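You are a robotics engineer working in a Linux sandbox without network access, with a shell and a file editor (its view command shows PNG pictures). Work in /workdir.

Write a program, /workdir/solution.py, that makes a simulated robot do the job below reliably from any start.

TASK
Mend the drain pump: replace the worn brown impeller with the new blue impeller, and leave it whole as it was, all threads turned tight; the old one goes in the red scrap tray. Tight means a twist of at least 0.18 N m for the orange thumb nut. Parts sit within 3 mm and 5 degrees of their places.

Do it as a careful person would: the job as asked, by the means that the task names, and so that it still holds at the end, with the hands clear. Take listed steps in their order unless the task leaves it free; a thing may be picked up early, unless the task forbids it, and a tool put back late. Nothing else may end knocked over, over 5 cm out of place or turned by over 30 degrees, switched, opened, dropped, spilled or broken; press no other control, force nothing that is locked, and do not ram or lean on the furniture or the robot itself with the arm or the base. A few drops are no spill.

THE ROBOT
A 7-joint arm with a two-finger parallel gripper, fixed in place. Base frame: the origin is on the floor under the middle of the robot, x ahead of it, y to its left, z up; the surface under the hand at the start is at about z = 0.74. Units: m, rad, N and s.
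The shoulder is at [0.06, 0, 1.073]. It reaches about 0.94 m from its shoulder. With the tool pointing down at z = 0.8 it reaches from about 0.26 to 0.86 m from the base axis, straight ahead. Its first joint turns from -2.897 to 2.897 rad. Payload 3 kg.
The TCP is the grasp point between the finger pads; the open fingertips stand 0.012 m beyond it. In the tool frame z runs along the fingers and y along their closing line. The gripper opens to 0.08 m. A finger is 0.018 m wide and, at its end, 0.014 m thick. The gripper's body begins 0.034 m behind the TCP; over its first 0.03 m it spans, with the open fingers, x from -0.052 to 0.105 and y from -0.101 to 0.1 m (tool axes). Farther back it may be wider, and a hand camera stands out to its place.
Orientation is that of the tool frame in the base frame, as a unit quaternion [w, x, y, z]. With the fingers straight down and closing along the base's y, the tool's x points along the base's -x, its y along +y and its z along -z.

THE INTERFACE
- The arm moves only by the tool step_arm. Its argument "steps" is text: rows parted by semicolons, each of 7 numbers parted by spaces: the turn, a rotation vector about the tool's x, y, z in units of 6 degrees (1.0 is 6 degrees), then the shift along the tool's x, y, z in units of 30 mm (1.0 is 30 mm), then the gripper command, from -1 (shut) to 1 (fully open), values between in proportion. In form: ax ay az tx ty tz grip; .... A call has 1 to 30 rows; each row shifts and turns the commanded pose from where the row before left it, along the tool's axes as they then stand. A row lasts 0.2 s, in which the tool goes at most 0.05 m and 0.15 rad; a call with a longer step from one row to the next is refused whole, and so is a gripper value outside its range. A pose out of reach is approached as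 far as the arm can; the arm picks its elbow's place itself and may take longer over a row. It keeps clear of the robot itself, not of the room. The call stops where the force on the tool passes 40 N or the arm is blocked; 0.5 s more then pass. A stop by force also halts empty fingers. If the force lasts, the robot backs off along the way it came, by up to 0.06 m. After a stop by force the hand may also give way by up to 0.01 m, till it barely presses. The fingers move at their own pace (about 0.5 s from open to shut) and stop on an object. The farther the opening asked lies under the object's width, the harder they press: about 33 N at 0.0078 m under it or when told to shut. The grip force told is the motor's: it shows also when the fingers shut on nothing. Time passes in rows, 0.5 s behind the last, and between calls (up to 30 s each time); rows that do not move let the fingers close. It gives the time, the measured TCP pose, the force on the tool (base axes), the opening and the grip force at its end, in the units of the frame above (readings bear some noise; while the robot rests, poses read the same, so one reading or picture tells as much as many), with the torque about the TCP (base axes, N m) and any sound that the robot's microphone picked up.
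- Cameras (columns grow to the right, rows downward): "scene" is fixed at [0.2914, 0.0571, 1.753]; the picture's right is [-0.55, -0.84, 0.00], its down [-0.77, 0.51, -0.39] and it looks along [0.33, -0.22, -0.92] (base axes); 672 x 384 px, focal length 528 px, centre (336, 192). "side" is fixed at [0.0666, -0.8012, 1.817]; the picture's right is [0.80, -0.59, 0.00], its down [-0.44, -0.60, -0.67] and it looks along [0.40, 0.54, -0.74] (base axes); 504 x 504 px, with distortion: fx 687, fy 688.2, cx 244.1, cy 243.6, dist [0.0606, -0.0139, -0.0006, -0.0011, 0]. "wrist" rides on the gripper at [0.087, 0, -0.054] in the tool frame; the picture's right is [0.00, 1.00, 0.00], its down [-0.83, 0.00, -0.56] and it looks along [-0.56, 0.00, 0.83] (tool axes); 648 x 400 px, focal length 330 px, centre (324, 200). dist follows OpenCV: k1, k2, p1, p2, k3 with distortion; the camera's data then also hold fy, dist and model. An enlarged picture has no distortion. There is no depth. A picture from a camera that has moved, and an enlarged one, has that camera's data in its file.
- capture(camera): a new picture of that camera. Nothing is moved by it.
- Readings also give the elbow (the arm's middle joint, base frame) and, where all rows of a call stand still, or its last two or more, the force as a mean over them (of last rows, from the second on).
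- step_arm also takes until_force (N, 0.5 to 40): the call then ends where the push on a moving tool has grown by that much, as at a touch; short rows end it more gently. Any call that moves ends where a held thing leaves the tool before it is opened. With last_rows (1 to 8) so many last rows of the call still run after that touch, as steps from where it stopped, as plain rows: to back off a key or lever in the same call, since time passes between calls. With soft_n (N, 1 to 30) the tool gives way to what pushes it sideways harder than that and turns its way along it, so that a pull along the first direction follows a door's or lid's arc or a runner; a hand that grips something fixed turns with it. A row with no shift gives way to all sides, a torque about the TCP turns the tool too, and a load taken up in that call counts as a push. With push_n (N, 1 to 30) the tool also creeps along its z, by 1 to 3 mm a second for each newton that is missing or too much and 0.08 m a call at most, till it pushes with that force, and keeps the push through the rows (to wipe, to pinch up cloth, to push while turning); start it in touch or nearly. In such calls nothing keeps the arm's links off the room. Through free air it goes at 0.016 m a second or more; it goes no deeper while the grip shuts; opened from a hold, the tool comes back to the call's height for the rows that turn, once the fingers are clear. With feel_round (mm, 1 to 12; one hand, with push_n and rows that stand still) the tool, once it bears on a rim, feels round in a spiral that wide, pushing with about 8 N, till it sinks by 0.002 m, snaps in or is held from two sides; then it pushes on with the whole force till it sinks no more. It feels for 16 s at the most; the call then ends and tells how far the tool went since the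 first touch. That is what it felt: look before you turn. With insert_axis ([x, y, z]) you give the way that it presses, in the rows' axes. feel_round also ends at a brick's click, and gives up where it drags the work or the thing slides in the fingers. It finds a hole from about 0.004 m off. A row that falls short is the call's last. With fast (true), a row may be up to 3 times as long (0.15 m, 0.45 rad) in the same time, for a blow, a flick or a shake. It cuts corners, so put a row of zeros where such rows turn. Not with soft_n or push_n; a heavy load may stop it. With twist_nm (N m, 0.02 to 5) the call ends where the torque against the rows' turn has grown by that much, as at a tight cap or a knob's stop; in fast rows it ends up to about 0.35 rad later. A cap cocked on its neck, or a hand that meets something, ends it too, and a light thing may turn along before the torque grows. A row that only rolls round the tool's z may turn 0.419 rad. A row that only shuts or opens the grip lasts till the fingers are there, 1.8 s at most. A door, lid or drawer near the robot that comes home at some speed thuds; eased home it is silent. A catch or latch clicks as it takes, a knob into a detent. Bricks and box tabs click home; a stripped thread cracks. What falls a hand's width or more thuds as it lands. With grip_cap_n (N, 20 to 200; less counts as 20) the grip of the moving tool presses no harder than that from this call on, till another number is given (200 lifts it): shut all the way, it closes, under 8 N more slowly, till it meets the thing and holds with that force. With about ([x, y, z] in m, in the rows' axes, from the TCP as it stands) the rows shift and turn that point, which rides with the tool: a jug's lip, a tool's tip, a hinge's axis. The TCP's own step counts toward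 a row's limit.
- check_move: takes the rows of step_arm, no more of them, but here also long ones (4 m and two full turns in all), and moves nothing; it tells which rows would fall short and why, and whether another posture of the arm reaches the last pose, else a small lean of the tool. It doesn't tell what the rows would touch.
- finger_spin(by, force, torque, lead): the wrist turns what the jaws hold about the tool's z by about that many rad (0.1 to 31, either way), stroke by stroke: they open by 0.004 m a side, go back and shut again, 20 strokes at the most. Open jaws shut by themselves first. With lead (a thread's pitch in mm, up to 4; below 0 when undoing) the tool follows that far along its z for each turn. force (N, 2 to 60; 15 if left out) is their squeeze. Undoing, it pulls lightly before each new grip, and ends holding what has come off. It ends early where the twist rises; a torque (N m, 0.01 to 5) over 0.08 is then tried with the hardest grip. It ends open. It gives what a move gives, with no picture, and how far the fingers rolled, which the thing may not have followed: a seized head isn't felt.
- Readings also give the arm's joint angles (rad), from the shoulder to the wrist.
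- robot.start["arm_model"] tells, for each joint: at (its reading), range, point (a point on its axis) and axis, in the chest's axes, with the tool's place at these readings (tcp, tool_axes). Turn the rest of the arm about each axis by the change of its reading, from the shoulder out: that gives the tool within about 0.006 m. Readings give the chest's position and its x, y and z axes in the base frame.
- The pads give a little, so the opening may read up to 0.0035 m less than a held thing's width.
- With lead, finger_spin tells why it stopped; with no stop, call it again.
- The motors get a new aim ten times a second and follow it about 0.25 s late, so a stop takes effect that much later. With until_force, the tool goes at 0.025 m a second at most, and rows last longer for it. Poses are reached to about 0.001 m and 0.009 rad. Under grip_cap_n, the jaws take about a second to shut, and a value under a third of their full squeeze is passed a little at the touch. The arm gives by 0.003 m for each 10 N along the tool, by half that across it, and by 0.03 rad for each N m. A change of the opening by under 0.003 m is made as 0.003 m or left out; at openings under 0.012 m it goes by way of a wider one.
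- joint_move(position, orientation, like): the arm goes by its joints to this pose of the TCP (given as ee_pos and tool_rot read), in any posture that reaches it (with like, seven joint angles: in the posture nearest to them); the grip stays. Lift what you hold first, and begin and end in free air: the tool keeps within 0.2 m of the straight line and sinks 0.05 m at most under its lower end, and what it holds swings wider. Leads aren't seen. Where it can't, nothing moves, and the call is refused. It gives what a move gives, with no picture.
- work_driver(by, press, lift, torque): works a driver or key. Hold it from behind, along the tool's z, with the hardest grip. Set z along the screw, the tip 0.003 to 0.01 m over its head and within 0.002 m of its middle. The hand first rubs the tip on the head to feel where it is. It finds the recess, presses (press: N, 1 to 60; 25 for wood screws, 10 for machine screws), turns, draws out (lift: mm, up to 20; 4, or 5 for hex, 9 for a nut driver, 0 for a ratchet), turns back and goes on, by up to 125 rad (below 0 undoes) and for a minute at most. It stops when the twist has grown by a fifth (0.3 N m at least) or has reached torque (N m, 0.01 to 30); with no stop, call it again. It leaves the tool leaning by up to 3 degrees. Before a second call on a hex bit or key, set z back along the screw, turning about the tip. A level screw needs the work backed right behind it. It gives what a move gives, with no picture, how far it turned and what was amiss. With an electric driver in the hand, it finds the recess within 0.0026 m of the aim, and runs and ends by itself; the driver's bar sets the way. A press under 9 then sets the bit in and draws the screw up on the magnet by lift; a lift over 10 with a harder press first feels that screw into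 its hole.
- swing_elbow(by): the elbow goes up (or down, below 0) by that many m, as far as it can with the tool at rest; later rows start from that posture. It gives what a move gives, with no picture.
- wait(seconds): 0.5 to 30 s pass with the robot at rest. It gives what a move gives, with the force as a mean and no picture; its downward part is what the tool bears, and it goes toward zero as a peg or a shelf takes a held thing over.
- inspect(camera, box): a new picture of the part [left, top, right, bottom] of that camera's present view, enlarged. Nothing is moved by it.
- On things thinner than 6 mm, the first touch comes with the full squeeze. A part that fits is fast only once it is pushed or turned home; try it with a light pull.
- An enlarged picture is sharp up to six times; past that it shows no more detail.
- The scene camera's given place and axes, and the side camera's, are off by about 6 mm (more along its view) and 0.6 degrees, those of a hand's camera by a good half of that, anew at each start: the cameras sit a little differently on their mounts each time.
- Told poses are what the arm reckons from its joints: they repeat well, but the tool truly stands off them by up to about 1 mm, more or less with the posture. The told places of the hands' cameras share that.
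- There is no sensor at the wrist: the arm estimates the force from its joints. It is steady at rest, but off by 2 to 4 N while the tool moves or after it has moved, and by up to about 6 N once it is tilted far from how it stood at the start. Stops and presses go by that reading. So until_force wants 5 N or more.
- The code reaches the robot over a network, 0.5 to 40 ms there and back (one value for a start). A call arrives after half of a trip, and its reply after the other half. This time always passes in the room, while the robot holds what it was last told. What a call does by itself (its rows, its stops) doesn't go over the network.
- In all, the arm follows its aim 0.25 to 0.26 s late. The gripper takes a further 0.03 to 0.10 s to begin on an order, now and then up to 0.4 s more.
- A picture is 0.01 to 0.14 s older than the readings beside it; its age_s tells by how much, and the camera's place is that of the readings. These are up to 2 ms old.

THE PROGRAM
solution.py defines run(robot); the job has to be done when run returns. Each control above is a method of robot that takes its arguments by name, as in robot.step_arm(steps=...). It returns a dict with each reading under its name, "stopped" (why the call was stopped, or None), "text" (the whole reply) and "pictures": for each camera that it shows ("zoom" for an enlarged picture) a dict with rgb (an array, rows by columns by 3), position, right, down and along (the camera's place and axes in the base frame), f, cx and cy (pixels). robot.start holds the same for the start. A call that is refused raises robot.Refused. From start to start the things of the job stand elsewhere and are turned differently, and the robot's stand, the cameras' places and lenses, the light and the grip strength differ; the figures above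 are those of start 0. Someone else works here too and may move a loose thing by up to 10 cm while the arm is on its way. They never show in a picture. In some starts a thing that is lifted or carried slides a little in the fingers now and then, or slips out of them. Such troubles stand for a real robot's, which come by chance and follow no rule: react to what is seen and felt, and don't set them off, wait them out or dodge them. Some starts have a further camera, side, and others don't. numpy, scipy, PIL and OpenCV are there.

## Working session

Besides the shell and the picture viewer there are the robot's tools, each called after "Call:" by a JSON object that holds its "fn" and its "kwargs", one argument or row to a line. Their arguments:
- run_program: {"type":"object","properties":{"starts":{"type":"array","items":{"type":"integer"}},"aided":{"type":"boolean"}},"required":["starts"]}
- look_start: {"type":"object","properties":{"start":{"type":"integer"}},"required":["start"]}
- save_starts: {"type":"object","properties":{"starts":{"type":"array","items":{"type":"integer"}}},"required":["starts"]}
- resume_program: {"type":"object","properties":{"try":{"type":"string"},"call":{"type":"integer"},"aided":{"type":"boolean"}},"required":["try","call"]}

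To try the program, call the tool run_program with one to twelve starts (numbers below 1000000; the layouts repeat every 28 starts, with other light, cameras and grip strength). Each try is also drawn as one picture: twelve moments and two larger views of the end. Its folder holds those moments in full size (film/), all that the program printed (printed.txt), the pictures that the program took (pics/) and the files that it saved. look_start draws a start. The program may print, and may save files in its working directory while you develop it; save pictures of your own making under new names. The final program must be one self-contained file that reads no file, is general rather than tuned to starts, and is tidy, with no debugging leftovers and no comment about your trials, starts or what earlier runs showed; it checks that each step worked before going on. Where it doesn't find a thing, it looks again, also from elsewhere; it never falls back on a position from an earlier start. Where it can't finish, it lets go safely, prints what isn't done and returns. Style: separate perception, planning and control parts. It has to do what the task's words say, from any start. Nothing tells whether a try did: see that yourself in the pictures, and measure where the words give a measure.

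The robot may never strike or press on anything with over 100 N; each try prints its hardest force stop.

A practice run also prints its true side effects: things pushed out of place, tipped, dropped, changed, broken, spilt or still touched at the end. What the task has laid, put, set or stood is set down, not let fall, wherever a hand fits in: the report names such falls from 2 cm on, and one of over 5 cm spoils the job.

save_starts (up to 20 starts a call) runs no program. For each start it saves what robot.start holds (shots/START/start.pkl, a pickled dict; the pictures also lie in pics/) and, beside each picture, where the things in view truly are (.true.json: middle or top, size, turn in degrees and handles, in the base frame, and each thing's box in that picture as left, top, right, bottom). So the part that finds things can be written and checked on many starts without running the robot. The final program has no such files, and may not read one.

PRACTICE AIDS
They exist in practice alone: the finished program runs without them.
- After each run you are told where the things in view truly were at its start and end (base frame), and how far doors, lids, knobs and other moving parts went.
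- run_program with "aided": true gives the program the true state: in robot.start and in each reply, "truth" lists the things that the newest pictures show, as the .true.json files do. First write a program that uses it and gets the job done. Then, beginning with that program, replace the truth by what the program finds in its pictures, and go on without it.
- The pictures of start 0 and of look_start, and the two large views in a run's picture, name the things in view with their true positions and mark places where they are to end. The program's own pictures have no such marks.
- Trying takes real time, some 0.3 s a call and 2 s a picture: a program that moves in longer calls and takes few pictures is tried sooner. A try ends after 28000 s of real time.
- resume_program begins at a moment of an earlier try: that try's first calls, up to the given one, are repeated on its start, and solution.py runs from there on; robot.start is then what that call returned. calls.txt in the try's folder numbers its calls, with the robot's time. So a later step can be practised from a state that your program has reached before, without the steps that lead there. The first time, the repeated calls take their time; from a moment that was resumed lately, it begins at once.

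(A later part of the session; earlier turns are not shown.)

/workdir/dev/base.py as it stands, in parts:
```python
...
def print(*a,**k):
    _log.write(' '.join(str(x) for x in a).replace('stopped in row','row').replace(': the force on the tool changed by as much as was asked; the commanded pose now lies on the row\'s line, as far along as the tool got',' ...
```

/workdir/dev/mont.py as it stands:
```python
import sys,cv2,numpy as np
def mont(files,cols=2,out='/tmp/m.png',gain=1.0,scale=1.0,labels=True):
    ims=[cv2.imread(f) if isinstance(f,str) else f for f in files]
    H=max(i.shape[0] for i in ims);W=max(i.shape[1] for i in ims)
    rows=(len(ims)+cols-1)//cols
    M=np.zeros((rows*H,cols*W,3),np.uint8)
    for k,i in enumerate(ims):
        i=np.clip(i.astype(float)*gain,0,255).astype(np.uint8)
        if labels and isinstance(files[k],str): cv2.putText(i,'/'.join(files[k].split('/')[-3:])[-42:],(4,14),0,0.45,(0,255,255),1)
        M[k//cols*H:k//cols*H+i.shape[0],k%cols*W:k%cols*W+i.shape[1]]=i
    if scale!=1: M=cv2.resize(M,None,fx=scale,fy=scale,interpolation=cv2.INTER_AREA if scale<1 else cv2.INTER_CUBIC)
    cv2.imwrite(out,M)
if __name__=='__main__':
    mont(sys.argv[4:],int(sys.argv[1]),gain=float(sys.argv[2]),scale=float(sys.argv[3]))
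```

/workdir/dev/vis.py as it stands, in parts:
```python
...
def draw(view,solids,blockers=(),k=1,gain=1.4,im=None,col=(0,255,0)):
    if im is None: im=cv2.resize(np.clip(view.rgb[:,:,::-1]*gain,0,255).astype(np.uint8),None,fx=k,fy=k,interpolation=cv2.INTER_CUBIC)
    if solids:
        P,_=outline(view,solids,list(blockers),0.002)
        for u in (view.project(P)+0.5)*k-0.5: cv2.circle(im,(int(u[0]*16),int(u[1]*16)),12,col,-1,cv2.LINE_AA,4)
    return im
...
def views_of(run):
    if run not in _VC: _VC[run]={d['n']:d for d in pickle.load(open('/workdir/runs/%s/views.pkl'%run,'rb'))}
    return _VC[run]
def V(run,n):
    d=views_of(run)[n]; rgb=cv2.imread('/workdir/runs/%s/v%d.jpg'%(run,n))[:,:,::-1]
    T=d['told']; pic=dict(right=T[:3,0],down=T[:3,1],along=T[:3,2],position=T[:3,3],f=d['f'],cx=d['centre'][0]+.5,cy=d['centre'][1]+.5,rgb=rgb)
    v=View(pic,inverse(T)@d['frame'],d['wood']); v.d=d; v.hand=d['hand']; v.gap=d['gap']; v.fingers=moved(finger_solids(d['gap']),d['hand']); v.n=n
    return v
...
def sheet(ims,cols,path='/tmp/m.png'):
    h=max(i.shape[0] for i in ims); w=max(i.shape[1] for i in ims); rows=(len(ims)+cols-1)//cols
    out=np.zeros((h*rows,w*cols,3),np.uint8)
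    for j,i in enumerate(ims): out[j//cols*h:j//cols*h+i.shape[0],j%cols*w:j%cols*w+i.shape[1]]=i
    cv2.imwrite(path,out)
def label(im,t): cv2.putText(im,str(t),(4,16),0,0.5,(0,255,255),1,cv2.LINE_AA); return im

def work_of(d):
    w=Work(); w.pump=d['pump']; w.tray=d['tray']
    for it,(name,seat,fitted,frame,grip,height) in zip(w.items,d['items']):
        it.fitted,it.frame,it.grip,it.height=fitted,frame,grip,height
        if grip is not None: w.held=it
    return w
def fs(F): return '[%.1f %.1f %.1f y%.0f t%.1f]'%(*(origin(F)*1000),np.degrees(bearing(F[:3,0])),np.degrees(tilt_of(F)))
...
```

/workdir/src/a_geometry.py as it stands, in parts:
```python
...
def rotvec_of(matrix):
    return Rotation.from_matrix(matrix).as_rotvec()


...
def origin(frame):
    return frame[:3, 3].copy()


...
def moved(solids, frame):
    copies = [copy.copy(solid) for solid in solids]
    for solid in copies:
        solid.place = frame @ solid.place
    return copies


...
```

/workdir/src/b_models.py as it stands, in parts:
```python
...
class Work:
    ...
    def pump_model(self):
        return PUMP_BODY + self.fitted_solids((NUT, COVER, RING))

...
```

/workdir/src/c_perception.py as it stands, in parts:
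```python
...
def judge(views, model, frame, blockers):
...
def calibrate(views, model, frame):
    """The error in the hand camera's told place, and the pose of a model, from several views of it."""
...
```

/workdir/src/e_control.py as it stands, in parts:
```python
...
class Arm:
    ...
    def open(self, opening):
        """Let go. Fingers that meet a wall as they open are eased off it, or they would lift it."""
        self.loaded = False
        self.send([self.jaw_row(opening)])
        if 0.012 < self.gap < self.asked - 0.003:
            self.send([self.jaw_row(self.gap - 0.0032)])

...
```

Call:
{"fn": "run_program", "kwargs": {
  "starts": [44,52,54,55,32,36,38,40,43,45,48,50],
  "aided": true
}}

```text
start 44: the program ran to its end; ended at 1372 s after 912 calls; force stops 0; side effects: none; picture: runs/026_start44/film.png
truly, at the start (base frame, m): pump body middle [0.026, 0.511, 0.79], turned -12.0 degrees; blue impeller middle [-0.156, 0.717, 0.761], turned 80.0 degrees; pump cover middle [0.029, 0.524, 0.846], turned -12.0 degrees; orange thumb nut middle [0.037, 0.562, 0.84], turned -12.0 degrees; orange thumb nut middle [-0.023, 0.495, 0.84], turned -12.0 degrees; orange thumb nut middle [0.065, 0.476, 0.84], turned -12.0 degrees; worn brown impeller middle [0.026, 0.511, 0.815], turned -12.0 degrees; scrap top [0.393, 0.683, 0.744], turned -10.0 degrees; spares tray middle [-0.166, 0.694, 0.748], turned 6.0 degrees
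truly, at the end (base frame, m): pump body middle [0.026, 0.51, 0.79], turned -12.0 degrees; blue impeller middle [0.026, 0.51, 0.815], turned -43.0 degrees; pump cover middle [0.028, 0.523, 0.846], turned -12.0 degrees; orange thumb nut middle [0.037, 0.561, 0.84], turned -28.0 degrees; orange thumb nut middle [-0.024, 0.494, 0.84], turned 101.0 degrees; orange thumb nut middle [0.065, 0.475, 0.84], turned -104.0 degrees; worn brown impeller middle [0.39, 0.68, 0.761], turned -70.0 degrees; scrap top [0.393, 0.683, 0.744], turned -10.0 degrees; red scrap tray middle [0.393, 0.683, 0.754], turned -10.0 degrees; yellow t-shirt middle [0.521, 0.918, 0.776], its own corners (two of the hem, then the upper outer ends) [[0.526, 0.839, 0.745], [0.517, 0.911, 0.745], [0.619, 0.967, 0.745], [0.444, 0.863, 0.745]], the middle of its top edge [0.544, 1.002, 0.749], 20% lying open; blue washing tub middle [0.53, 0.915, 0.782], turned 0.0 degrees; pump leaflet middle [0.07, 0.926, 0.873], turned 8.0 degrees
The impeller is replaced, the nuts are tight and the worn impeller is in the scrap tray.

start 52: the program ran to its end; ended at 1304 s after 910 calls; force stops 0; side effects: none; picture: runs/026_start52/film.png
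truly, at the start (base frame, m): pump body middle [0.212, 0.659, 0.79], turned -24.0 degrees; blue impeller middle [-0.203, 0.619, 0.761], turned 23.0 degrees; pump cover middle [0.217, 0.671, 0.846], turned -24.0 degrees; orange thumb nut middle [0.233, 0.706, 0.84], turned -24.0 degrees; orange thumb nut middle [0.16, 0.654, 0.84], turned -24.0 degrees; orange thumb nut middle [0.242, 0.616, 0.84], turned -24.0 degrees; worn brown impeller middle [0.212, 0.659, 0.815], turned -24.0 degrees; scrap top [0.41, 0.608, 0.744], turned -13.0 degrees; spares tray middle [-0.167, 0.634, 0.748], turned -13.0 degrees
truly, at the end (base frame, m): pump body middle [0.212, 0.658, 0.79], turned -25.0 degrees; blue impeller middle [0.212, 0.658, 0.815], turned 65.0 degrees; seal ring middle [0.213, 0.659, 0.819], turned -13.0 degrees; pump cover middle [0.218, 0.671, 0.846], turned -25.0 degrees; orange thumb nut middle [0.234, 0.706, 0.84], turned 54.0 degrees; orange thumb nut middle [0.161, 0.654, 0.84], turned 61.0 degrees; orange thumb nut middle [0.242, 0.616, 0.84], turned 116.0 degrees; worn brown impeller middle [0.408, 0.605, 0.761], turned -50.0 degrees; scrap top [0.41, 0.608, 0.744], turned -13.0 degrees; red scrap tray middle [0.41, 0.608, 0.754], turned -13.0 degrees; yellow t-shirt middle [0.521, 0.918, 0.776], its own corners (two of the hem, then the upper outer ends) [[0.526, 0.839, 0.745], [0.517, 0.911, 0.745], [0.619, 0.967, 0.745], [0.444, 0.863, 0.745]], the middle of its top edge [0.544, 1.002, 0.749], 20% lying open; blue washing tub middle [0.53, 0.915, 0.782], turned 0.0 degrees
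The impeller is replaced, the nuts are tight and the worn impeller is in the scrap tray.

start 54: the program ran to its end; ended at 1382 s after 946 calls; force stops 0; side effects: none; picture: runs/026_start54/film.png
truly, at the start (base frame, m): pump body middle [0.632, -0.153, 0.79], turned -129.0 degrees; blue impeller middle [0.554, 0.125, 0.761], turned 27.0 degrees; seal ring middle [0.632, -0.153, 0.819], turned -129.0 degrees; pump cover middle [0.642, -0.161, 0.846], turned -129.0 degrees; orange thumb nut middle [0.672, -0.186, 0.84], turned -129.0 degrees; orange thumb nut middle [0.641, -0.102, 0.84], turned -129.0 degrees; orange thumb nut middle [0.583, -0.171, 0.84], turned -129.0 degrees; scrap top [0.594, -0.468, 0.744], turned -129.0 degrees; spares tray middle [0.586, 0.113, 0.748], turned -86.0 degrees
truly, at the end (base frame, m): pump body middle [0.631, -0.153, 0.79], turned -130.0 degrees; blue impeller middle [0.632, -0.153, 0.815], turned -21.0 degrees; seal ring middle [0.631, -0.153, 0.819], turned -133.0 degrees; pump cover middle [0.642, -0.162, 0.846], turned -131.0 degrees; orange thumb nut middle [0.671, -0.186, 0.84], turned -42.0 degrees; orange thumb nut middle [0.64, -0.102, 0.84], turned -26.0 degrees; orange thumb nut middle [0.583, -0.171, 0.84], turned 18.0 degrees; worn brown impeller middle [0.595, -0.469, 0.761], turned -150.0 degrees; scrap top [0.594, -0.468, 0.744], turned -129.0 degrees; red scrap tray middle [0.594, -0.468, 0.754], turned -129.0 degrees; yellow t-shirt middle [0.868, -0.571, 0.776], its own corners (two of the hem, then the upper outer ends) [[0.789, -0.575, 0.745], [0.861, -0.567, 0.745], [0.917, -0.669, 0.745], [0.813, -0.494, 0.745]], the middle of its top edge [0.952, -0.594,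 0.749], 20% lying open; blue washing tub middle [0.865, -0.58, 0.782], turned -90.0 degrees; pump leaflet middle [0.873, -0.195, 0.873], turned -90.0 degrees
The impeller is replaced, the nuts are tight and the worn impeller is in the scrap tray.

start 55: the program ran to its end; ended at 1095 s after 681 calls; force stops 0; side effects: none; picture: runs/026_start55/film.png
truly, at the start (base frame, m): pump body middle [0.176, 0.702, 0.79], turned 16.0 degrees; blue impeller middle [-0.212, 0.656, 0.761], turned 150.0 degrees; seal ring middle [0.176, 0.702, 0.819], turned 16.0 degrees; pump cover middle [0.172, 0.715, 0.846], turned 16.0 degrees; orange thumb nut middle [0.162, 0.752, 0.84], turned 16.0 degrees; orange thumb nut middle [0.139, 0.665, 0.84], turned 16.0 degrees; orange thumb nut middle [0.226, 0.69, 0.84], turned 16.0 degrees; worn brown impeller middle [0.176, 0.702, 0.815], turned 16.0 degrees; scrap top [0.367, 0.722, 0.744], turned -5.0 degrees
truly, at the end (base frame, m): pump body middle [0.175, 0.701, 0.79], turned 15.0 degrees; blue impeller middle [0.174, 0.701, 0.815], turned -134.0 degrees; seal ring middle [0.114, 0.39, 0.747], turned -115.0 degrees; pump cover middle [0.339, 0.543, 0.759], turned -11.0 degrees; orange thumb nut middle [0.14, 0.526, 0.748], turned 123.0 degrees; orange thumb nut middle [0.213, 0.525, 0.748], turned 88.0 degrees; orange thumb nut middle [0.071, 0.549, 0.748], turned -179.0 degrees; worn brown impeller middle [0.341, 0.709, 0.761], turned -50.0 degrees; scrap top [0.367, 0.722, 0.744], turned -5.0 degrees
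Stopped: the place for the seal ring is taken. Not done: fit the seal ring; fit the cover; screw on nut 1; screw on nut 2; screw on nut 3; tighten the nuts; see that the worn impeller still lies in the scrap tray.

start 32: the program ran to its end; ended at 633 s after 266 calls; force stops 0; side effects: none; picture: runs/026_start32/film.png
truly, at the start (base frame, m): pump body middle [0.508, -0.176, 0.79], turned -42.0 degrees; blue impeller middle [0.6, 0.152, 0.761], turned 93.0 degrees; seal ring middle [0.508, -0.176, 0.819], turned -42.0 degrees; pump cover middle [0.517, -0.166, 0.846], turned -42.0 degrees; orange thumb nut middle [0.542, -0.137, 0.84], turned -42.0 degrees; orange thumb nut middle [0.457, -0.165, 0.84], turned -42.0 degrees; orange thumb nut middle [0.524, -0.225, 0.84], turned -42.0 degrees; worn brown impeller middle [0.508, -0.176, 0.815], turned -42.0 degrees; scrap top [0.601, -0.478, 0.744], turned -118.0 degrees; red scrap tray middle [0.601, -0.478, 0.754], turned -118.0 degrees
truly, at the end (base frame, m): pump body middle [0.508, -0.176, 0.79], turned -42.0 degrees; blue impeller middle [0.6, 0.152, 0.761], turned 93.0 degrees; seal ring middle [0.508, -0.176, 0.819], turned -42.0 degrees; pump cover middle [0.517, -0.166, 0.846], turned -42.0 degrees; orange thumb nut middle [0.542, -0.137, 0.84], turned -42.0 degrees; orange thumb nut middle [0.457, -0.165, 0.84], turned -42.0 degrees; orange thumb nut middle [0.524, -0.225, 0.84], turned -42.0 degrees; worn brown impeller middle [0.508, -0.176, 0.815], turned -42.0 degrees; scrap top [0.601, -0.478, 0.744], turned -118.0 degrees; spares tray middle [0.612, 0.117, 0.748], turned -118.0 degrees; pump leaflet middle [0.859, -0.151, 0.873], turned -94.0 degrees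; red scrap tray middle [0.601, -0.478, 0.754], turned -118.0 degrees
Stopped: the views of the pump do not agree. Not done: find the pump; take off nut 1; take off nut 2; take off nut 3; take off the cover; take out the seal ring; put the worn impeller in the scrap tray; fit the new impeller; fit the seal ring; fit the cover; screw on nut 1; screw on nut 2; screw on nut 3; tighten the nuts; see that the worn impeller still lies in the scrap tray.

start 36: the program ran to its end; ended at 1413 s after 997 calls; force stops 0; side effects: none; picture: runs/026_start36/film.png
truly, at the start (base frame, m): pump body middle [0.229, 0.704, 0.79], turned 40.0 degrees; blue impeller middle [-0.097, 0.763, 0.761], turned 116.0 degrees; seal ring middle [0.229, 0.704, 0.819], turned 40.0 degrees; pump cover middle [0.22, 0.714, 0.846], turned 40.0 degrees; orange thumb nut middle [0.195, 0.743, 0.84], turned 40.0 degrees; orange thumb nut middle [0.211, 0.655, 0.84], turned 40.0 degrees; orange thumb nut middle [0.28, 0.713, 0.84], turned 40.0 degrees; scrap top [0.473, 0.757, 0.744], turned -1.0 degrees
truly, at the end (base frame, m): pump body middle [0.229, 0.705, 0.79], turned 40.0 degrees; blue impeller middle [0.229, 0.705, 0.815], turned 50.0 degrees; seal ring middle [0.229, 0.705, 0.819], turned 144.0 degrees; pump cover middle [0.22, 0.716, 0.846], turned 40.0 degrees; orange thumb nut middle [0.195, 0.745, 0.84], turned -178.0 degrees; orange thumb nut middle [0.211, 0.656, 0.84], turned -171.0 degrees; orange thumb nut middle [0.28, 0.714, 0.84], turned 149.0 degrees; worn brown impeller middle [0.448, 0.748, 0.761], turned -44.0 degrees; scrap top [0.473, 0.757, 0.744], turned -1.0 degrees; red scrap tray middle [0.473, 0.757, 0.754], turned -1.0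 degrees; yellow t-shirt middle [0.571, 1.018, 0.776], its own corners (two of the hem, then the upper outer ends) [[0.576, 0.939, 0.745], [0.568, 1.011, 0.745], [0.67, 1.067, 0.745], [0.494, 0.963, 0.745]], the middle of its top edge [0.594, 1.102, 0.749], 20% lying open; blue washing tub middle [0.58, 1.015, 0.782], turned 0.0 degrees; pump leaflet middle [0.171, 0.984, 0.873], turned 10.0 degrees
The impeller is replaced, the nuts are tight and the worn impeller is in the scrap tray.

start 38: the program ran to its end; ended at 1343 s after 950 calls; force stops 0; side effects: none; picture: runs/026_start38/film.png
truly, at the start (base frame, m): pump body middle [0.128, 0.568, 0.79], turned -55.0 degrees; blue impeller middle [-0.164, 0.653, 0.761], turned -6.0 degrees; seal ring middle [0.128, 0.568, 0.819], turned -55.0 degrees; pump cover middle [0.138, 0.576, 0.846], turned -55.0 degrees; orange thumb nut middle [0.17, 0.598, 0.84], turned -55.0 degrees; orange thumb nut middle [0.08, 0.59, 0.84], turned -55.0 degrees; orange thumb nut middle [0.132, 0.516, 0.84], turned -55.0 degrees; worn brown impeller middle [0.128, 0.568, 0.815], turned -55.0 degrees; scrap top [0.438, 0.685, 0.744], turned -21.0 degrees
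truly, at the end (base frame, m): pump body middle [0.128, 0.566, 0.79], turned -56.0 degrees; blue impeller middle [0.128, 0.566, 0.815], turned -25.0 degrees; seal ring middle [0.127, 0.566, 0.819], turned -56.0 degrees; pump cover middle [0.138, 0.574, 0.846], turned -56.0 degrees; orange thumb nut middle [0.171, 0.595, 0.84], turned -33.0 degrees; orange thumb nut middle [0.081, 0.589, 0.84], turned 59.0 degrees; orange thumb nut middle [0.132, 0.514, 0.84], turned -147.0 degrees; worn brown impeller middle [0.426, 0.675, 0.761], turned -159.0 degrees; scrap top [0.438, 0.685, 0.744], turned -21.0 degrees; red scrap tray middle [0.438, 0.685, 0.754], turned -21.0 degrees; yellow t-shirt middle [0.521, 0.968, 0.776], its own corners (two of the hem, then the upper outer ends) [[0.526, 0.889, 0.745], [0.517, 0.961, 0.745], [0.62, 1.017, 0.745], [0.444, 0.913, 0.745]], the middle of its top edge [0.544, 1.052, 0.749], 20% lying open; blue washing tub middle [0.53, 0.965, 0.782], turned 0.0 degrees; pump leaflet middle [0.108, 0.941, 0.873], turned 9.0 degrees
The impeller is replaced, the nuts are tight and the worn impeller is in the scrap tray.

start 40: the program ran to its end; ended at 1371 s after 933 calls; force stops 0; side effects: none; picture: runs/026_start40/film.png
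truly, at the start (base frame, m): pump body middle [0.169, 0.525, 0.79], turned -25.0 degrees; blue impeller middle [-0.122, 0.676, 0.761], turned -64.0 degrees; seal ring middle [0.169, 0.525, 0.819], turned -25.0 degrees; pump cover middle [0.175, 0.537, 0.846], turned -25.0 degrees; orange thumb nut middle [0.191, 0.572, 0.84], turned -25.0 degrees; orange thumb nut middle [0.118, 0.52, 0.84], turned -25.0 degrees; orange thumb nut middle [0.199, 0.482, 0.84], turned -25.0 degrees; scrap top [0.454, 0.632, 0.744], turned -11.0 degrees
truly, at the end (base frame, m): pump body middle [0.169, 0.526, 0.79], turned -25.0 degrees; blue impeller middle [0.169, 0.525, 0.815], turned -155.0 degrees; seal ring middle [0.168, 0.525, 0.819], turned -37.0 degrees; pump cover middle [0.174, 0.538, 0.846], turned -25.0 degrees; orange thumb nut middle [0.19, 0.573, 0.84], turned 35.0 degrees; orange thumb nut middle [0.117, 0.521, 0.84], turned -146.0 degrees; orange thumb nut middle [0.199, 0.483, 0.84], turned 176.0 degrees; worn brown impeller middle [0.453, 0.633, 0.761], turned -60.0 degrees; scrap top [0.454, 0.632, 0.744], turned -11.0 degrees; red scrap tray middle [0.454, 0.632, 0.754], turned -11.0 degrees; yellow t-shirt middle [0.521, 0.918, 0.776], its own corners (two of the hem, then the upper outer ends) [[0.526, 0.839, 0.745], [0.517, 0.911, 0.745], [0.619, 0.967, 0.745], [0.444, 0.863, 0.745]], the middle of its top edge [0.544, 1.002, 0.749], 20% lying open; blue washing tub middle [0.53, 0.915, 0.782], turned 0.0 degrees
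The impeller is replaced, the nuts are tight and the worn impeller is in the scrap tray.

start 43: the program ran to its end; ended at 1336 s after 936 calls; force stops 1, the hardest at 40 N; side effects: none; picture: runs/026_start43/film.png
truly, at the start (base frame, m): pump body middle [0.449, -0.319, 0.79], turned -67.0 degrees; blue impeller middle [0.581, -0.018, 0.761], turned -83.0 degrees; seal ring middle [0.449, -0.319, 0.819], turned -67.0 degrees; pump cover middle [0.462, -0.313, 0.846], turned -67.0 degrees; orange thumb nut middle [0.497, -0.298, 0.84], turned -67.0 degrees; orange thumb nut middle [0.408, -0.287, 0.84], turned -67.0 degrees; orange thumb nut middle [0.443, -0.37, 0.84], turned -67.0 degrees; worn brown impeller middle [0.449, -0.319, 0.815], turned -67.0 degrees; scrap top [0.558, -0.581, 0.744], turned -127.0 degrees
truly, at the end (base frame, m): pump body middle [0.45, -0.317, 0.79], turned -67.0 degrees; blue impeller middle [0.449, -0.317, 0.815], turned -147.0 degrees; pump cover middle [0.462, -0.313, 0.846], turned -68.0 degrees; orange thumb nut middle [0.498, -0.297, 0.84], turned 114.0 degrees; orange thumb nut middle [0.408, -0.286, 0.84], turned -171.0 degrees; orange thumb nut middle [0.443, -0.369, 0.84], turned -25.0 degrees; worn brown impeller middle [0.555, -0.577, 0.761], turned -140.0 degrees; scrap top [0.558, -0.581, 0.744], turned -127.0 degrees; red scrap tray middle [0.558, -0.581, 0.754], turned -127.0 degrees; yellow t-shirt middle [0.868, -0.671, 0.776], its own corners (two of the hem, then the upper outer ends) [[0.789, -0.675, 0.745], [0.861, -0.667, 0.745], [0.917, -0.769, 0.745], [0.813, -0.594, 0.745]], the middle of its top edge [0.952, -0.694, 0.749], 20% lying open; blue washing tub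 middle [0.865, -0.68, 0.782], turned -90.0 degrees; pump leaflet middle [0.868, -0.282, 0.873], turned -77.0 degrees
The impeller is replaced, the nuts are tight and the worn impeller is in the scrap tray.

start 45: the program ran to its end; ended at 1503 s after 1026 calls; force stops 0; side effects: none; picture: runs/026_start45/film.png
truly, at the start (base frame, m): pump body middle [0.532, -0.102, 0.79], turned -41.0 degrees; blue impeller middle [0.578, 0.18, 0.761], turned 167.0 degrees; seal ring middle [0.532, -0.102, 0.819], turned -41.0 degrees; pump cover middle [0.541, -0.092, 0.846], turned -41.0 degrees; orange thumb nut middle [0.566, -0.063, 0.84], turned -41.0 degrees; orange thumb nut middle [0.481, -0.093, 0.84], turned -41.0 degrees; orange thumb nut middle [0.549, -0.151, 0.84], turned -41.0 degrees; scrap top [0.58, -0.381, 0.744], turned -69.0 degrees; red scrap tray middle [0.58, -0.381, 0.754], turned -69.0 degrees
truly, at the end (base frame, m): pump body middle [0.544, -0.094, 0.79], turned -26.0 degrees; blue impeller middle [0.544, -0.094, 0.815], turned 173.0 degrees; pump cover middle [0.55, -0.081, 0.846], turned -26.0 degrees; orange thumb nut middle [0.566, -0.047, 0.84], turned -19.0 degrees; orange thumb nut middle [0.492, -0.098, 0.84], turned -129.0 degrees; orange thumb nut middle [0.573, -0.137, 0.84], turned 71.0 degrees; worn brown impeller middle [0.58, -0.379, 0.761], turned -148.0 degrees; scrap top [0.58, -0.381, 0.744], turned -69.0 degrees; red scrap tray middle [0.58, -0.381, 0.754], turned -69.0 degrees; yellow t-shirt middle [0.868, -0.471, 0.776], its own corners (two of the hem, then the upper outer ends) [[0.789, -0.475, 0.745], [0.861, -0.467, 0.745], [0.917, -0.569, 0.745], [0.813, -0.394, 0.745]],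 the middle of its top edge [0.952, -0.494, 0.749], 20% lying open; blue washing tub middle [0.865, -0.48, 0.782], turned -90.0 degrees
The impeller is replaced, the nuts are tight and the worn impeller is in the scrap tray.

start 48: the program ran to its end; ended at 1408 s after 983 calls; force stops 0; side effects: none; picture: runs/026_start48/film.png
truly, at the start (base frame, m): pump body middle [0.513, -0.104, 0.79], turned -70.0 degrees; blue impeller middle [0.643, 0.088, 0.761], turned 154.0 degrees; seal ring middle [0.513, -0.104, 0.819], turned -70.0 degrees; pump cover middle [0.525, -0.1, 0.846], turned -70.0 degrees; orange thumb nut middle [0.562, -0.086, 0.84], turned -70.0 degrees; orange thumb nut middle [0.473, -0.071, 0.84], turned -70.0 degrees; orange thumb nut middle [0.504, -0.156, 0.84], turned -70.0 degrees; worn brown impeller middle [0.513, -0.104, 0.815], turned -70.0 degrees; scrap top [0.627, -0.481, 0.744], turned -78.0 degrees; spares tray middle [0.61, 0.115, 0.748], turned -90.0 degrees
truly, at the end (base frame, m): pump body middle [0.514, -0.105, 0.79], turned -70.0 degrees; blue impeller middle [0.514, -0.105, 0.815], turned 61.0 degrees; seal ring middle [0.514, -0.105, 0.819], turned -60.0 degrees; pump cover middle [0.512, -0.117, 0.846], turned 170.0 degrees; orange thumb nut middle [0.563, -0.087, 0.84], turned 79.0 degrees; orange thumb nut middle [0.474, -0.071, 0.84], turned 81.0 degrees; orange thumb nut middle [0.505, -0.156, 0.84], turned -30.0 degrees; worn brown impeller middle [0.627, -0.478, 0.761], turned -150.0 degrees; scrap top [0.627, -0.481, 0.744], turned -78.0 degrees; red scrap tray middle [0.627, -0.481, 0.754], turned -78.0 degrees; yellow t-shirt middle [0.868, -0.571, 0.776], its own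 corners (two of the hem, then the upper outer ends) [[0.789, -0.575, 0.745], [0.861, -0.567, 0.745], [0.917, -0.669, 0.745], [0.813, -0.494, 0.745]], the middle of its top edge [0.952, -0.594, 0.749], 20% lying open; blue washing tub middle [0.865, -0.58, 0.782], turned -90.0 degrees; pump leaflet middle [0.876, -0.188, 0.873], turned -92.0 degrees
The impeller is replaced, the nuts are tight and the worn impeller is in the scrap tray.

start 50: the program ran to its end; ended at 1345 s after 950 calls; force stops 0; side effects: none; picture: runs/026_start50/film.png
truly, at the start (base frame, m): pump body middle [0.673, -0.133, 0.79], turned -101.0 degrees; blue impeller middle [0.668, 0.078, 0.761], turned 141.0 degrees; seal ring middle [0.673, -0.133, 0.819], turned -101.0 degrees; pump cover middle [0.686, -0.135, 0.846], turned -101.0 degrees; orange thumb nut middle [0.724, -0.143, 0.84], turned -101.0 degrees; orange thumb nut middle [0.656, -0.083, 0.84], turned -101.0 degrees; orange thumb nut middle [0.639, -0.172, 0.84], turned -101.0 degrees; scrap top [0.601, -0.441, 0.744], turned -94.0 degrees; spares tray middle [0.652, 0.115, 0.748], turned -108.0 degrees
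truly, at the end (base frame, m): pump body middle [0.674, -0.132, 0.79], turned -102.0 degrees; blue impeller middle [0.674, -0.132, 0.815], turned 38.0 degrees; seal ring middle [0.673, -0.132, 0.819], turned -102.0 degrees; pump cover middle [0.687, -0.134, 0.846], turned -102.0 degrees; orange thumb nut middle [0.725, -0.143, 0.84], turned -52.0 degrees; orange thumb nut middle [0.658, -0.082, 0.84], turned 42.0 degrees; orange thumb nut middle [0.639, -0.171, 0.84], turned -174.0 degrees; worn brown impeller middle [0.603, -0.439, 0.761], turned -170.0 degrees; scrap top [0.601, -0.441, 0.744], turned -94.0 degrees; red scrap tray middle [0.601, -0.441, 0.754], turned -94.0 degrees; yellow t-shirt middle [0.868, -0.57, 0.776], its own corners (two of the hem, then the upper outer ends) [[0.789, -0.575, 0.745], [0.861, -0.567, 0.745], [0.918, -0.669, 0.745], [0.813, -0.493, 0.745]], the middle of its top edge [0.952, -0.593, 0.749], 20% lying open; blue washing tub middle [0.865, -0.58, 0.782], turned -90.0 degrees; pump leaflet middle [0.887, -0.17, 0.873], turned -91.0 degrees
The impeller is replaced, the nuts are tight and the worn impeller is in the scrap tray.
```

```bash
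cd /workdir; for s in 44 52 54 55 32 36 38 40 43 45 48 50; do echo "== $s"; grep "!!\|STOP the force\|STOP.*40\|FEEL" runs/026_start$s/log.txt | cut -c1-175 | head -14; done
```

```text
== 44
== 52
== 54
 666.0 c414 !! SETBACK in reach_loose the fingers met something on their way down [([0.393, -0.135, 0.747], -92.0, 1)]
 670.4 c419 !! SETBACK in reach_loose the seal ring is not where it was [([0.393, -0.135, 0.747], -92.0, 0)]
== 55
 711.7 c431 !! SETBACK in insert the load slipped out of the fingers [([0.092, 0.665, 0.754], -78.0, 166)]
 758.0 c458 !! SETBACK in reach_loose the seal ring is not between the fingers [([0.092, 0.665, 0.754], -78.0, 166)]
 804.3 c487 !! SETBACK in reach_loose the seal ring is not between the fingers [([0.092, 0.665, 0.754], -78.0, 166)]
 853.7 c516 !! SETBACK in reach_loose the seal ring is not between the fingers [([0.092, 0.665, 0.754], -78.0, 166)]
 917.9 c557 !! SETBACK in set_down the place for the seal ring is taken [([0.01, 0.611, 0.967], 125.0, 171)]
 921.8 c562 !! SETBACK in set_down the place for the seal ring is taken [([0.175, 0.446, 0.966], 175.0, 170)]
 926.6 c567 !! SETBACK in set_down the place for the seal ring is taken [([0.025, 0.474, 0.967], -115.0, 168)]
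 932.9 c572 !! SETBACK in set_down the place for the seal ring is taken [([0.285, 0.404, 0.967], 135.0, 168)]
 937.9 c577 !! SETBACK in set_down the place for the seal ring is taken [([0.473, 0.568, 0.968], 65.0, 168)]
 944.2 c582 !! SETBACK in set_down the place for the seal ring is taken [([0.411, 0.416, 0.966], 175.0, 168)]
 949.1 c586 !! SETBACK in set_down the load slipped out of the fingers [([0.228, 0.483, 0.747], -165.0, 180)]
 999.1 c619 !! SETBACK in lift the load slipped out of the fingers [([0.228, 0.486, 0.747], -164.0, 180)]
== 32
  52.4 c26 !! SETBACK in survey the views of the pump do not agree 
 132.0 c55 !! SETBACK in survey the views of the pump do not agree 
 197.4 c81 !! SETBACK in survey the views of the pump do not agree 
 256.4 c107 !! SETBACK in survey the views of the pump do not agree 
 320.0 c133 !! SETBACK in survey the views of the pump do not agree 
 382.1 c159 !! SETBACK in survey the views of the pump do not agree 
 445.2 c185 !! SETBACK in survey the views of the pump do not agree 
 508.6 c211 !! SETBACK in survey the views of the pump do not agree 
 569.8 c237 !! SETBACK in survey the views of the pump do not agree 
 629.7 c263 !! SETBACK in survey the views of the pump do not agree 
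== 36
 660.1 c420 !! SETBACK in reach_loose the fingers met something on their way down [([0.089, 0.704, 0.747], 35.0, 0)]
 664.4 c425 !! SETBACK in reach_loose the seal ring is not where it was [([0.089, 0.704, 0.747], 34.0, 0)]
 719.3 c460 !! SETBACK in insert the seal ring has slid in the fingers [([0.23, 0.704, 0.898], 145.0, 4)]
== 38
== 40
== 43
 258.0 c149     arm 9 {'grip_cap_n': 200} [0.4081, -0.2873, 0.8533] F [-3.6, 1.0, 0.2] Mz 0.01 gap 0.0254 17.0 q7 0.934 el 0.02 STOP stopped in row 9: the force on the tool pa
 258.0 c149 !! SETBACK in unscrew the hand was blocked [([0.296, -0.413, 0.748], -67.0, 0), ([0.408, -0.287, 0.841], 168.0, 0), ([0.444, -0.37, 0.84], -67.0, 0)]
== 45
 217.8 c111 !! SETBACK in unscrew the nut is not between the fingers [([0.567, -0.058, 0.846], -162.0, 0), ([0.483, -0.092, 0.84], -38.0, 0), ([0.555, -0.147, 0.84], -38.0, 0)
 251.2 c133 !! SETBACK in unscrew the nut is not between the fingers [([0.566, -0.055, 0.846], -159.0, 0), ([0.485, -0.093, 0.84], -35.0, 0), ([0.559, -0.145, 0.84], -35.0, 0)
 296.3 c161 !! SETBACK in unscrew the nut is not between the fingers [([0.567, -0.05, 0.846], -155.0, 0), ([0.488, -0.095, 0.84], -30.0, 0), ([0.566, -0.141, 0.84], -30.0, 0)]
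 304.7 c170 !! SETBACK in reach_fitted the pump was not where it had been [([0.567, -0.05, 0.846], -155.0, 0), ([0.488, -0.095, 0.84], -30.0, 0), ([0.566, -0.141, 0.84], -30.0
 372.7 c218 !! SETBACK in reach_fitted the pump was not where it had been [([0.457, -0.251, 0.748], 170.0, 0), ([0.493, -0.097, 0.84], -26.0, 0), ([0.574, -0.136, 0.84], -26.0
== 48
 714.5 c457 !! SETBACK in hold_straight the load slipped out of the fingers [([0.358, -0.22, 0.759], -108.0, 0)]
== 50
```

```bash
cd /workdir && cat > /tmp/t.py <<'E'
exec(open('/workdir/dev/vis.py').read())
run='026_start32'; ns=sorted(views_of(run)); print(ns[:9])
vs=[V(run,n) for n in ns if n<=26][-5:]; w=work_of(vs[0].d); print(fs(w.pump),vs[0].wood)
C,P=calibrate(vs,w.pump_model(),w.pump); print(origin(C)*1000,np.degrees(rotvec_of(C[:3,:3])),fs(P))
print([ '%.2f %.2f'%judge([v],w.pump_model(),P,[])[1:] for v in vs])
sheet([label(draw(v,moved(w.pump_model(),P),gain=1.1),v.n) for v in vs],3)
E
python3 /tmp/t.py; head -30 runs/026_start32/log.txt | cut -c1-150
```

```text
[6, 7, 11, 15, 18, 22, 26, 32, 35]
[504.8 -168.7 740.0 y-41 t0.0] [ 0.08 -0.18  4.68]
[-0.05 -1.61  9.83] [-0.41 -0.23 -0.35] [506.7 -171.5 740.0 y-41 t0.0]
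['0.33 0.75', '0.95 0.92', '0.94 0.91', '0.45 0.85', '0.38 0.73']
   0.0 c0 > survey 
   0.0 c1 KEYS ['stopped', 'text', 'taken', 'truth', 'pictures']
   0.0 c1     spot_pump 38 [506.4 -190.0 740.0 y-41.0 t0.0] e0.86 c0.89 12.5s
   0.0 c1 > find_pump 
  13.2 c2     arm 1  [0.3456, -0.3399, 1.0804] F [-0.3, 0.2, -0.2] Mz -0.08 gap 0.08 0.0 q7 -0.562 el -0.11 
  14.5 c3     arm swing_elbow {'by': 0.3} [0.3454, -0.3404, 1.08] F [-0.5, 0.1, 0.3] Mz -0.18 gap 0.08 0.0 q7 -0.73 el -0.05 
  16.5 c4     arm 6  [0.4347, -0.1587, 1.0796] F [-0.1, -0.9, -1.8] Mz -0.13 gap 0.08 0.1 q7 0.049 el -0.02 
  17.2 c5     arm 1  [0.4347, -0.159, 1.0797] F [-0.1, -0.8, -1.7] Mz -0.15 gap 0.08 0.1 q7 0.047 el -0.02 
  17.2 c6    look 6 f330
  17.2 c6     spot_pump 38 [504.8 -168.7 740.0 y-41.2 t0.0] e0.71 c0.91 16.0s
  17.2 c7    look 7 f330
  35.7 c8     arm 10  [0.504, -0.1692, 1.08] F [0.8, -0.5, 0.0] Mz -0.16 gap 0.08 0.1 q7 1.283 el 0.00 
  37.2 c9     arm 5  [0.505, -0.1692, 0.915] F [0.5, 0.6, -1.6] Mz -0.06 gap 0.08 0.1 q7 1.3 el -0.00 
  38.0 c10     arm 1  [0.5049, -0.1691, 0.915] F [0.8, 0.8, -1.7] Mz -0.02 gap 0.08 0.0 q7 1.3 el -0.00 
  38.0 c11    look 11 f389
  38.7 c12     arm 1  [0.5044, -0.1689, 0.9249] F [0.5, 0.5, -1.3] Mz -0.05 gap 0.08 0.0 q7 1.299 el -0.00 
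  41.2 c13     arm 10  [0.5299, -0.1033, 0.9248] F [0.7, -1.4, -0.3] Mz -0.18 gap 0.08 0.0 q7 0.155 el -0.00 
  41.9 c14     arm 1  [0.5299, -0.1033, 0.9248] F [0.8, -1.4, -0.2] Mz -0.17 gap 0.08 0.1 q7 0.155 el -0.00 
  41.9 c15    look 15 f446
  43.3 c16     arm 4  [0.4799, -0.2344, 0.9257] F [-0.4, -1.2, 0.3] Mz -0.16 gap 0.08 0.0 q7 -0.152 el -0.00 
  44.0 c17     arm 1  [0.4801, -0.2344, 0.925] F [0.2, -1.4, -0.5] Mz -0.12 gap 0.08 0.1 q7 -0.145 el 0.00 
  44.0 c18    look 18 f444
  45.1 c19     arm 3  [0.4801, -0.2341, 0.9855] F [1.2, 0.2, 0.3] Mz -0.26 gap 0.08 0.1 q7 -0.143 el -0.00 
  47.3 c20     arm 8  [0.5055, -0.1684, 0.9847] F [0.0, -0.1, -1.1] Mz -0.14 gap 0.08 0.1 q7 -1.1 el -0.00 
  48.0 c21     arm 1  [0.5044, -0.1683, 0.9848] F [-0.2, -0.3, -1.2] Mz -0.13 gap 0.08 0.0 q7 -1.098 el 0.00 
  48.0 c22    look 22 f543
  50.8 c23     arm 11  [0.5047, -0.1686, 0.9847] F [0.1, 0.0, -0.1] Mz -0.15 gap 0.08 0.0 q7 -2.494 el -0.00 
  51.7 c24     arm 2  [0.5043, -0.1688, 0.9149] F [-0.4, -0.4, -0.3] Mz -0.16 gap 0.08 0.0 q7 -2.501 el 0.00 
  52.4 c25     arm 1  [0.5051, -0.1686, 0.9148] F [0.0, -0.2, -0.9] Mz -0.16 gap 0.08 0.0 q7 -2.503 el 0.00 
  52.4 c26    look 26 f389
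```

View /tmp/m.png

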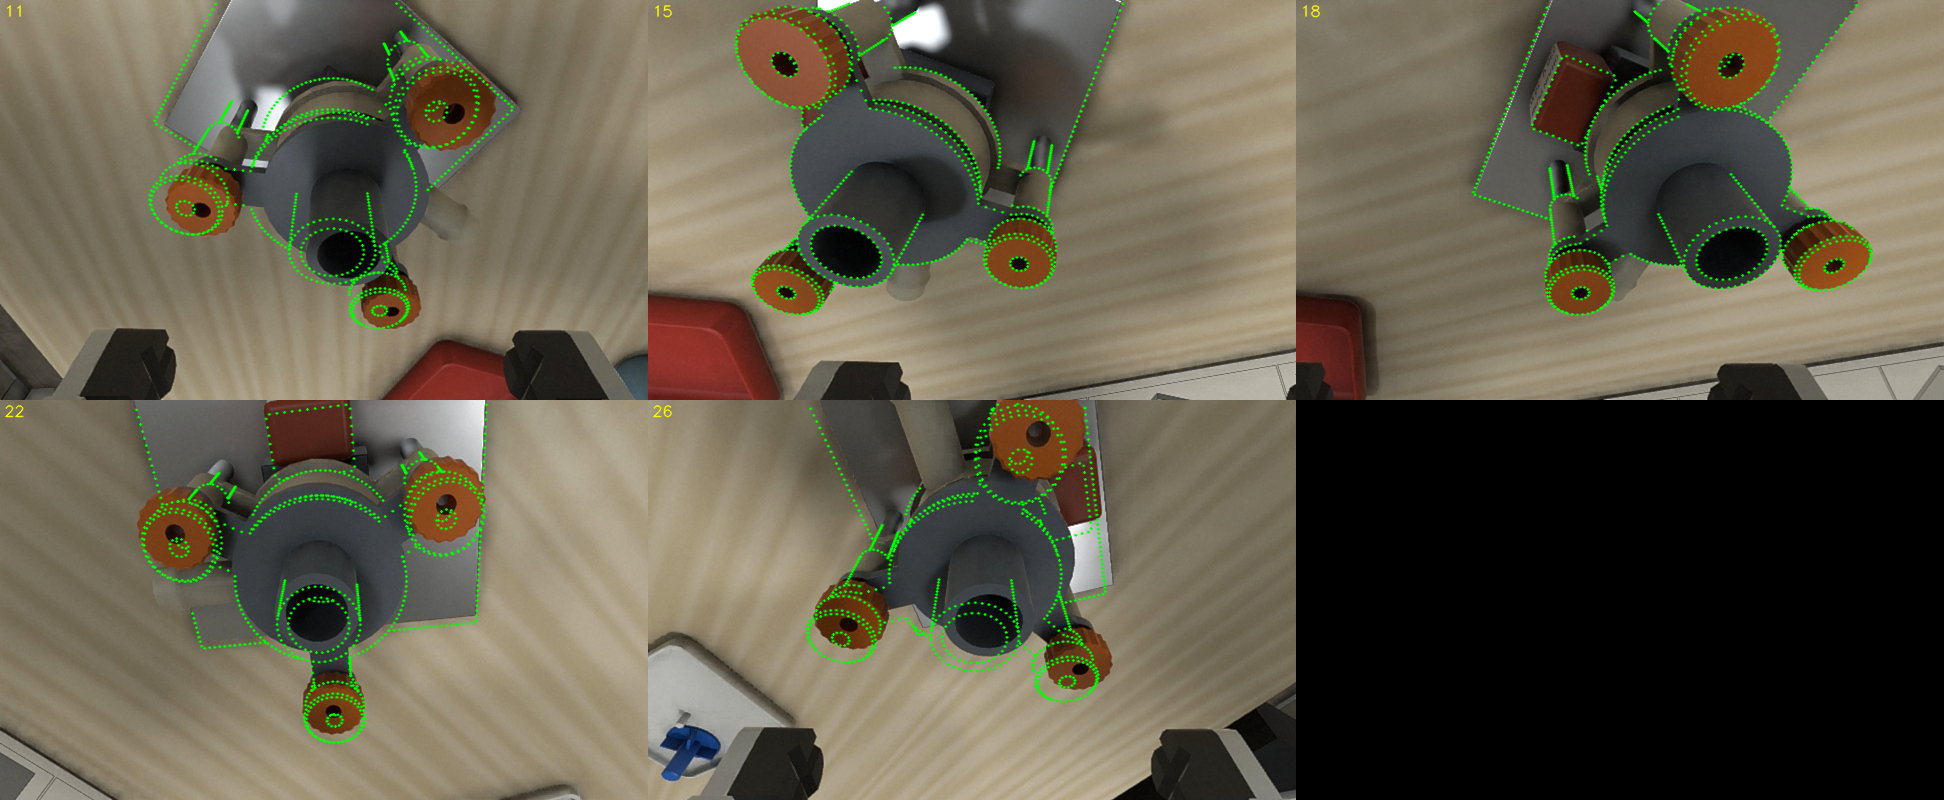

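```bash
cd /workdir && grep -h "CAL" runs/0{14,17,20,26}*/log.txt | sed 's/.*CAL//; s/wood.*//' | sort -u | awk '{printf "%s |", $0; if(NR%3==0) print ""}'; echo; grep -h "spot_pump" runs/0{17,20,26}*/log.txt | grep -v " c1 " | sed 's/.*t0.0\] //' | cut -c1-5 | sort | uniq -c | awk '{printf "%s:%s ",$2,$1}'; echo;  grep -h "spot_pump" runs/0{17,20,26}*/log.txt | grep  " c1 " | sed 's/.*t0.0\] //; s/.*none.*/none/' | cut -c1-5 | sort | uniq -c | awk '{printf "%s:%s ",$2,$1}'
```

```text
 [ 0.17 -0.86  2.91] [-0.07 -0.11 -0.1 ]  | [ 0.41 -1.61  8.36] [ 0.43 -0.14 -0.4 ]  | [ 0.46 -1.57  8.36] [ 0.44 -0.19 -0.36]  |
 [ 0.46 -2.28 -5.52] [ 0.2   0.06 -0.19]  | [ 0.69 -2.44 -5.77] [ 0.09  0.   -0.08]  | [ 1.15 -5.1  -2.86] [-0.17 -0.46 -0.02]  |
 [ 1.29 -5.12 -2.77] [-0.14 -0.48  0.11]  | [ 1.52 -2.09  6.66] [-0.07 -0.43 -0.11]  | [ 1.62  0.1  -0.19] [ 0.13 -0.21  0.59]  |
 [ 1.8  -2.47  5.53] [-0.17  0.08 -0.02]  | [ 1.98 -1.97 -2.32] [ 0.17  0.15 -0.21]  | [ 2.15 -0.71  4.2 ] [-0.21 -0.    0.3 ]  |
 [ 2.24 -2.36  5.5 ] [-0.19 -0.01  0.04]  | [ 2.41  0.66 -3.04] [-0.08 -0.09 -0.32]  | [ 2.41 -0.9  -0.17] [-0.39 -0.29  0.05]  |
 [ 2.61  1.17 -5.97] [ 0.11 -0.02  0.  ]  | [-0.35  0.93 -0.81] [ 0.31 -0.03 -0.35]  | [-0.51 -3.38 -2.88] [-0.21 -0.15  0.11]  |
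 [-0.55  2.39 -2.83] [ 0.05  0.01 -0.15]  | [-0.58 -1.03 -4.3 ] [-0.1  -0.38 -0.05]  | [-0.69 -3.26 -2.62] [-0.17 -0.11  0.1 ]  |
 [-0.71  2.75 -2.79] [ 0.15  0.07 -0.15]  | [-0.73  1.45  3.3 ] [-0.07 -0.2   0.21]  | [-0.74 -2.39 -5.37] [-0.1   0.1   0.14]  |
 [-0.98  1.57  3.23] [-0.06 -0.08  0.18]  | [-1.03  2.53 -3.34] [ 0.08 -0.24 -0.03]  | [-1.25  0.12  6.79] [-0.    0.3   0.03]  |
 [-1.34  1.45  1.48] [0.   0.01 0.12]  | [-1.45 -0.63  5.13] [ 0.25  0.47 -0.38]  | [-1.47 -4.02  2.54] [ 0.22 -0.65  0.37]  |
 [-1.6  -0.01 -5.22] [ 0.15 -0.18 -0.2 ]  | [-1.89  4.44  0.77] [ 0.39 -0.1  -0.12]  | [-2.    3.15 -3.44] [-0.2   0.38 -0.11]  |
 [-2.41 -2.39  2.33] [-0.42  0.08 -0.02]  | [-2.51 -2.64  2.22] [-0.5   0.12 -0.04]  | [-2.62 -2.58  2.34] [-0.45  0.12  0.1 ]  |
 [-2.76 -0.37 -4.65] [ 0.07 -0.03  0.11]  | [-2.85 -0.15 -1.12] [ 0.22  0.06 -0.35]  | [-3.1   0.11 -0.99] [ 0.28  0.09 -0.39]  |
 [-3.1  -2.08  6.95] [-0.07 -0.06  0.28]  | [-3.31 -0.29 -5.4 ] [ 0.08 -0.03  0.29]  | [-3.96 -0.29  2.2 ] [-0.02  0.13 -0.16]  |
 [-4.29  1.03  4.63] [-0.27  0.14 -0.18]  | [1.   2.28 5.34] [0.41 0.18 0.03]  | [1.22 2.38 0.31] [ 0.09 -0.08 -0.17]  |
 [1.23 2.15 5.46] [0.33 0.14 0.03]  | [1.26 0.43 4.03] [-0.15 -0.24  0.2 ]  |
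5.:1 54.:1 72.:1 134.:1 199.:1 258.:1 322.:1 384.:1 447.:1 510.:1 572.:1 734.:1 737.:1 744.:1 763.:1 877.:1 896.:1 900.:1 e0.58:2 e0.59:2 e0.61:3 e0.66:1 e0.67:3 e0.68:3 e0.69:1 e0.71:3 e0.72:1 e0.75:1 e0.76:1 e0.77:1 e0.78:4 e0.79:1 e0.80:4 e0.82:1 e0.83:3 e0.84:2 e0.85:4 e0.86:4 e0.87:4 e0.88:1 e0.89:3 e0.90:1 e0.91:1 e0.94:1 
e0.82:3 e0.83:2 e0.84:2 e0.85:2 e0.86:4 e0.87:3 e0.88:2 e0.89:4 e0.90:4 e0.91:3 e0.92:3 e0.93:3 e0.96:1 
```

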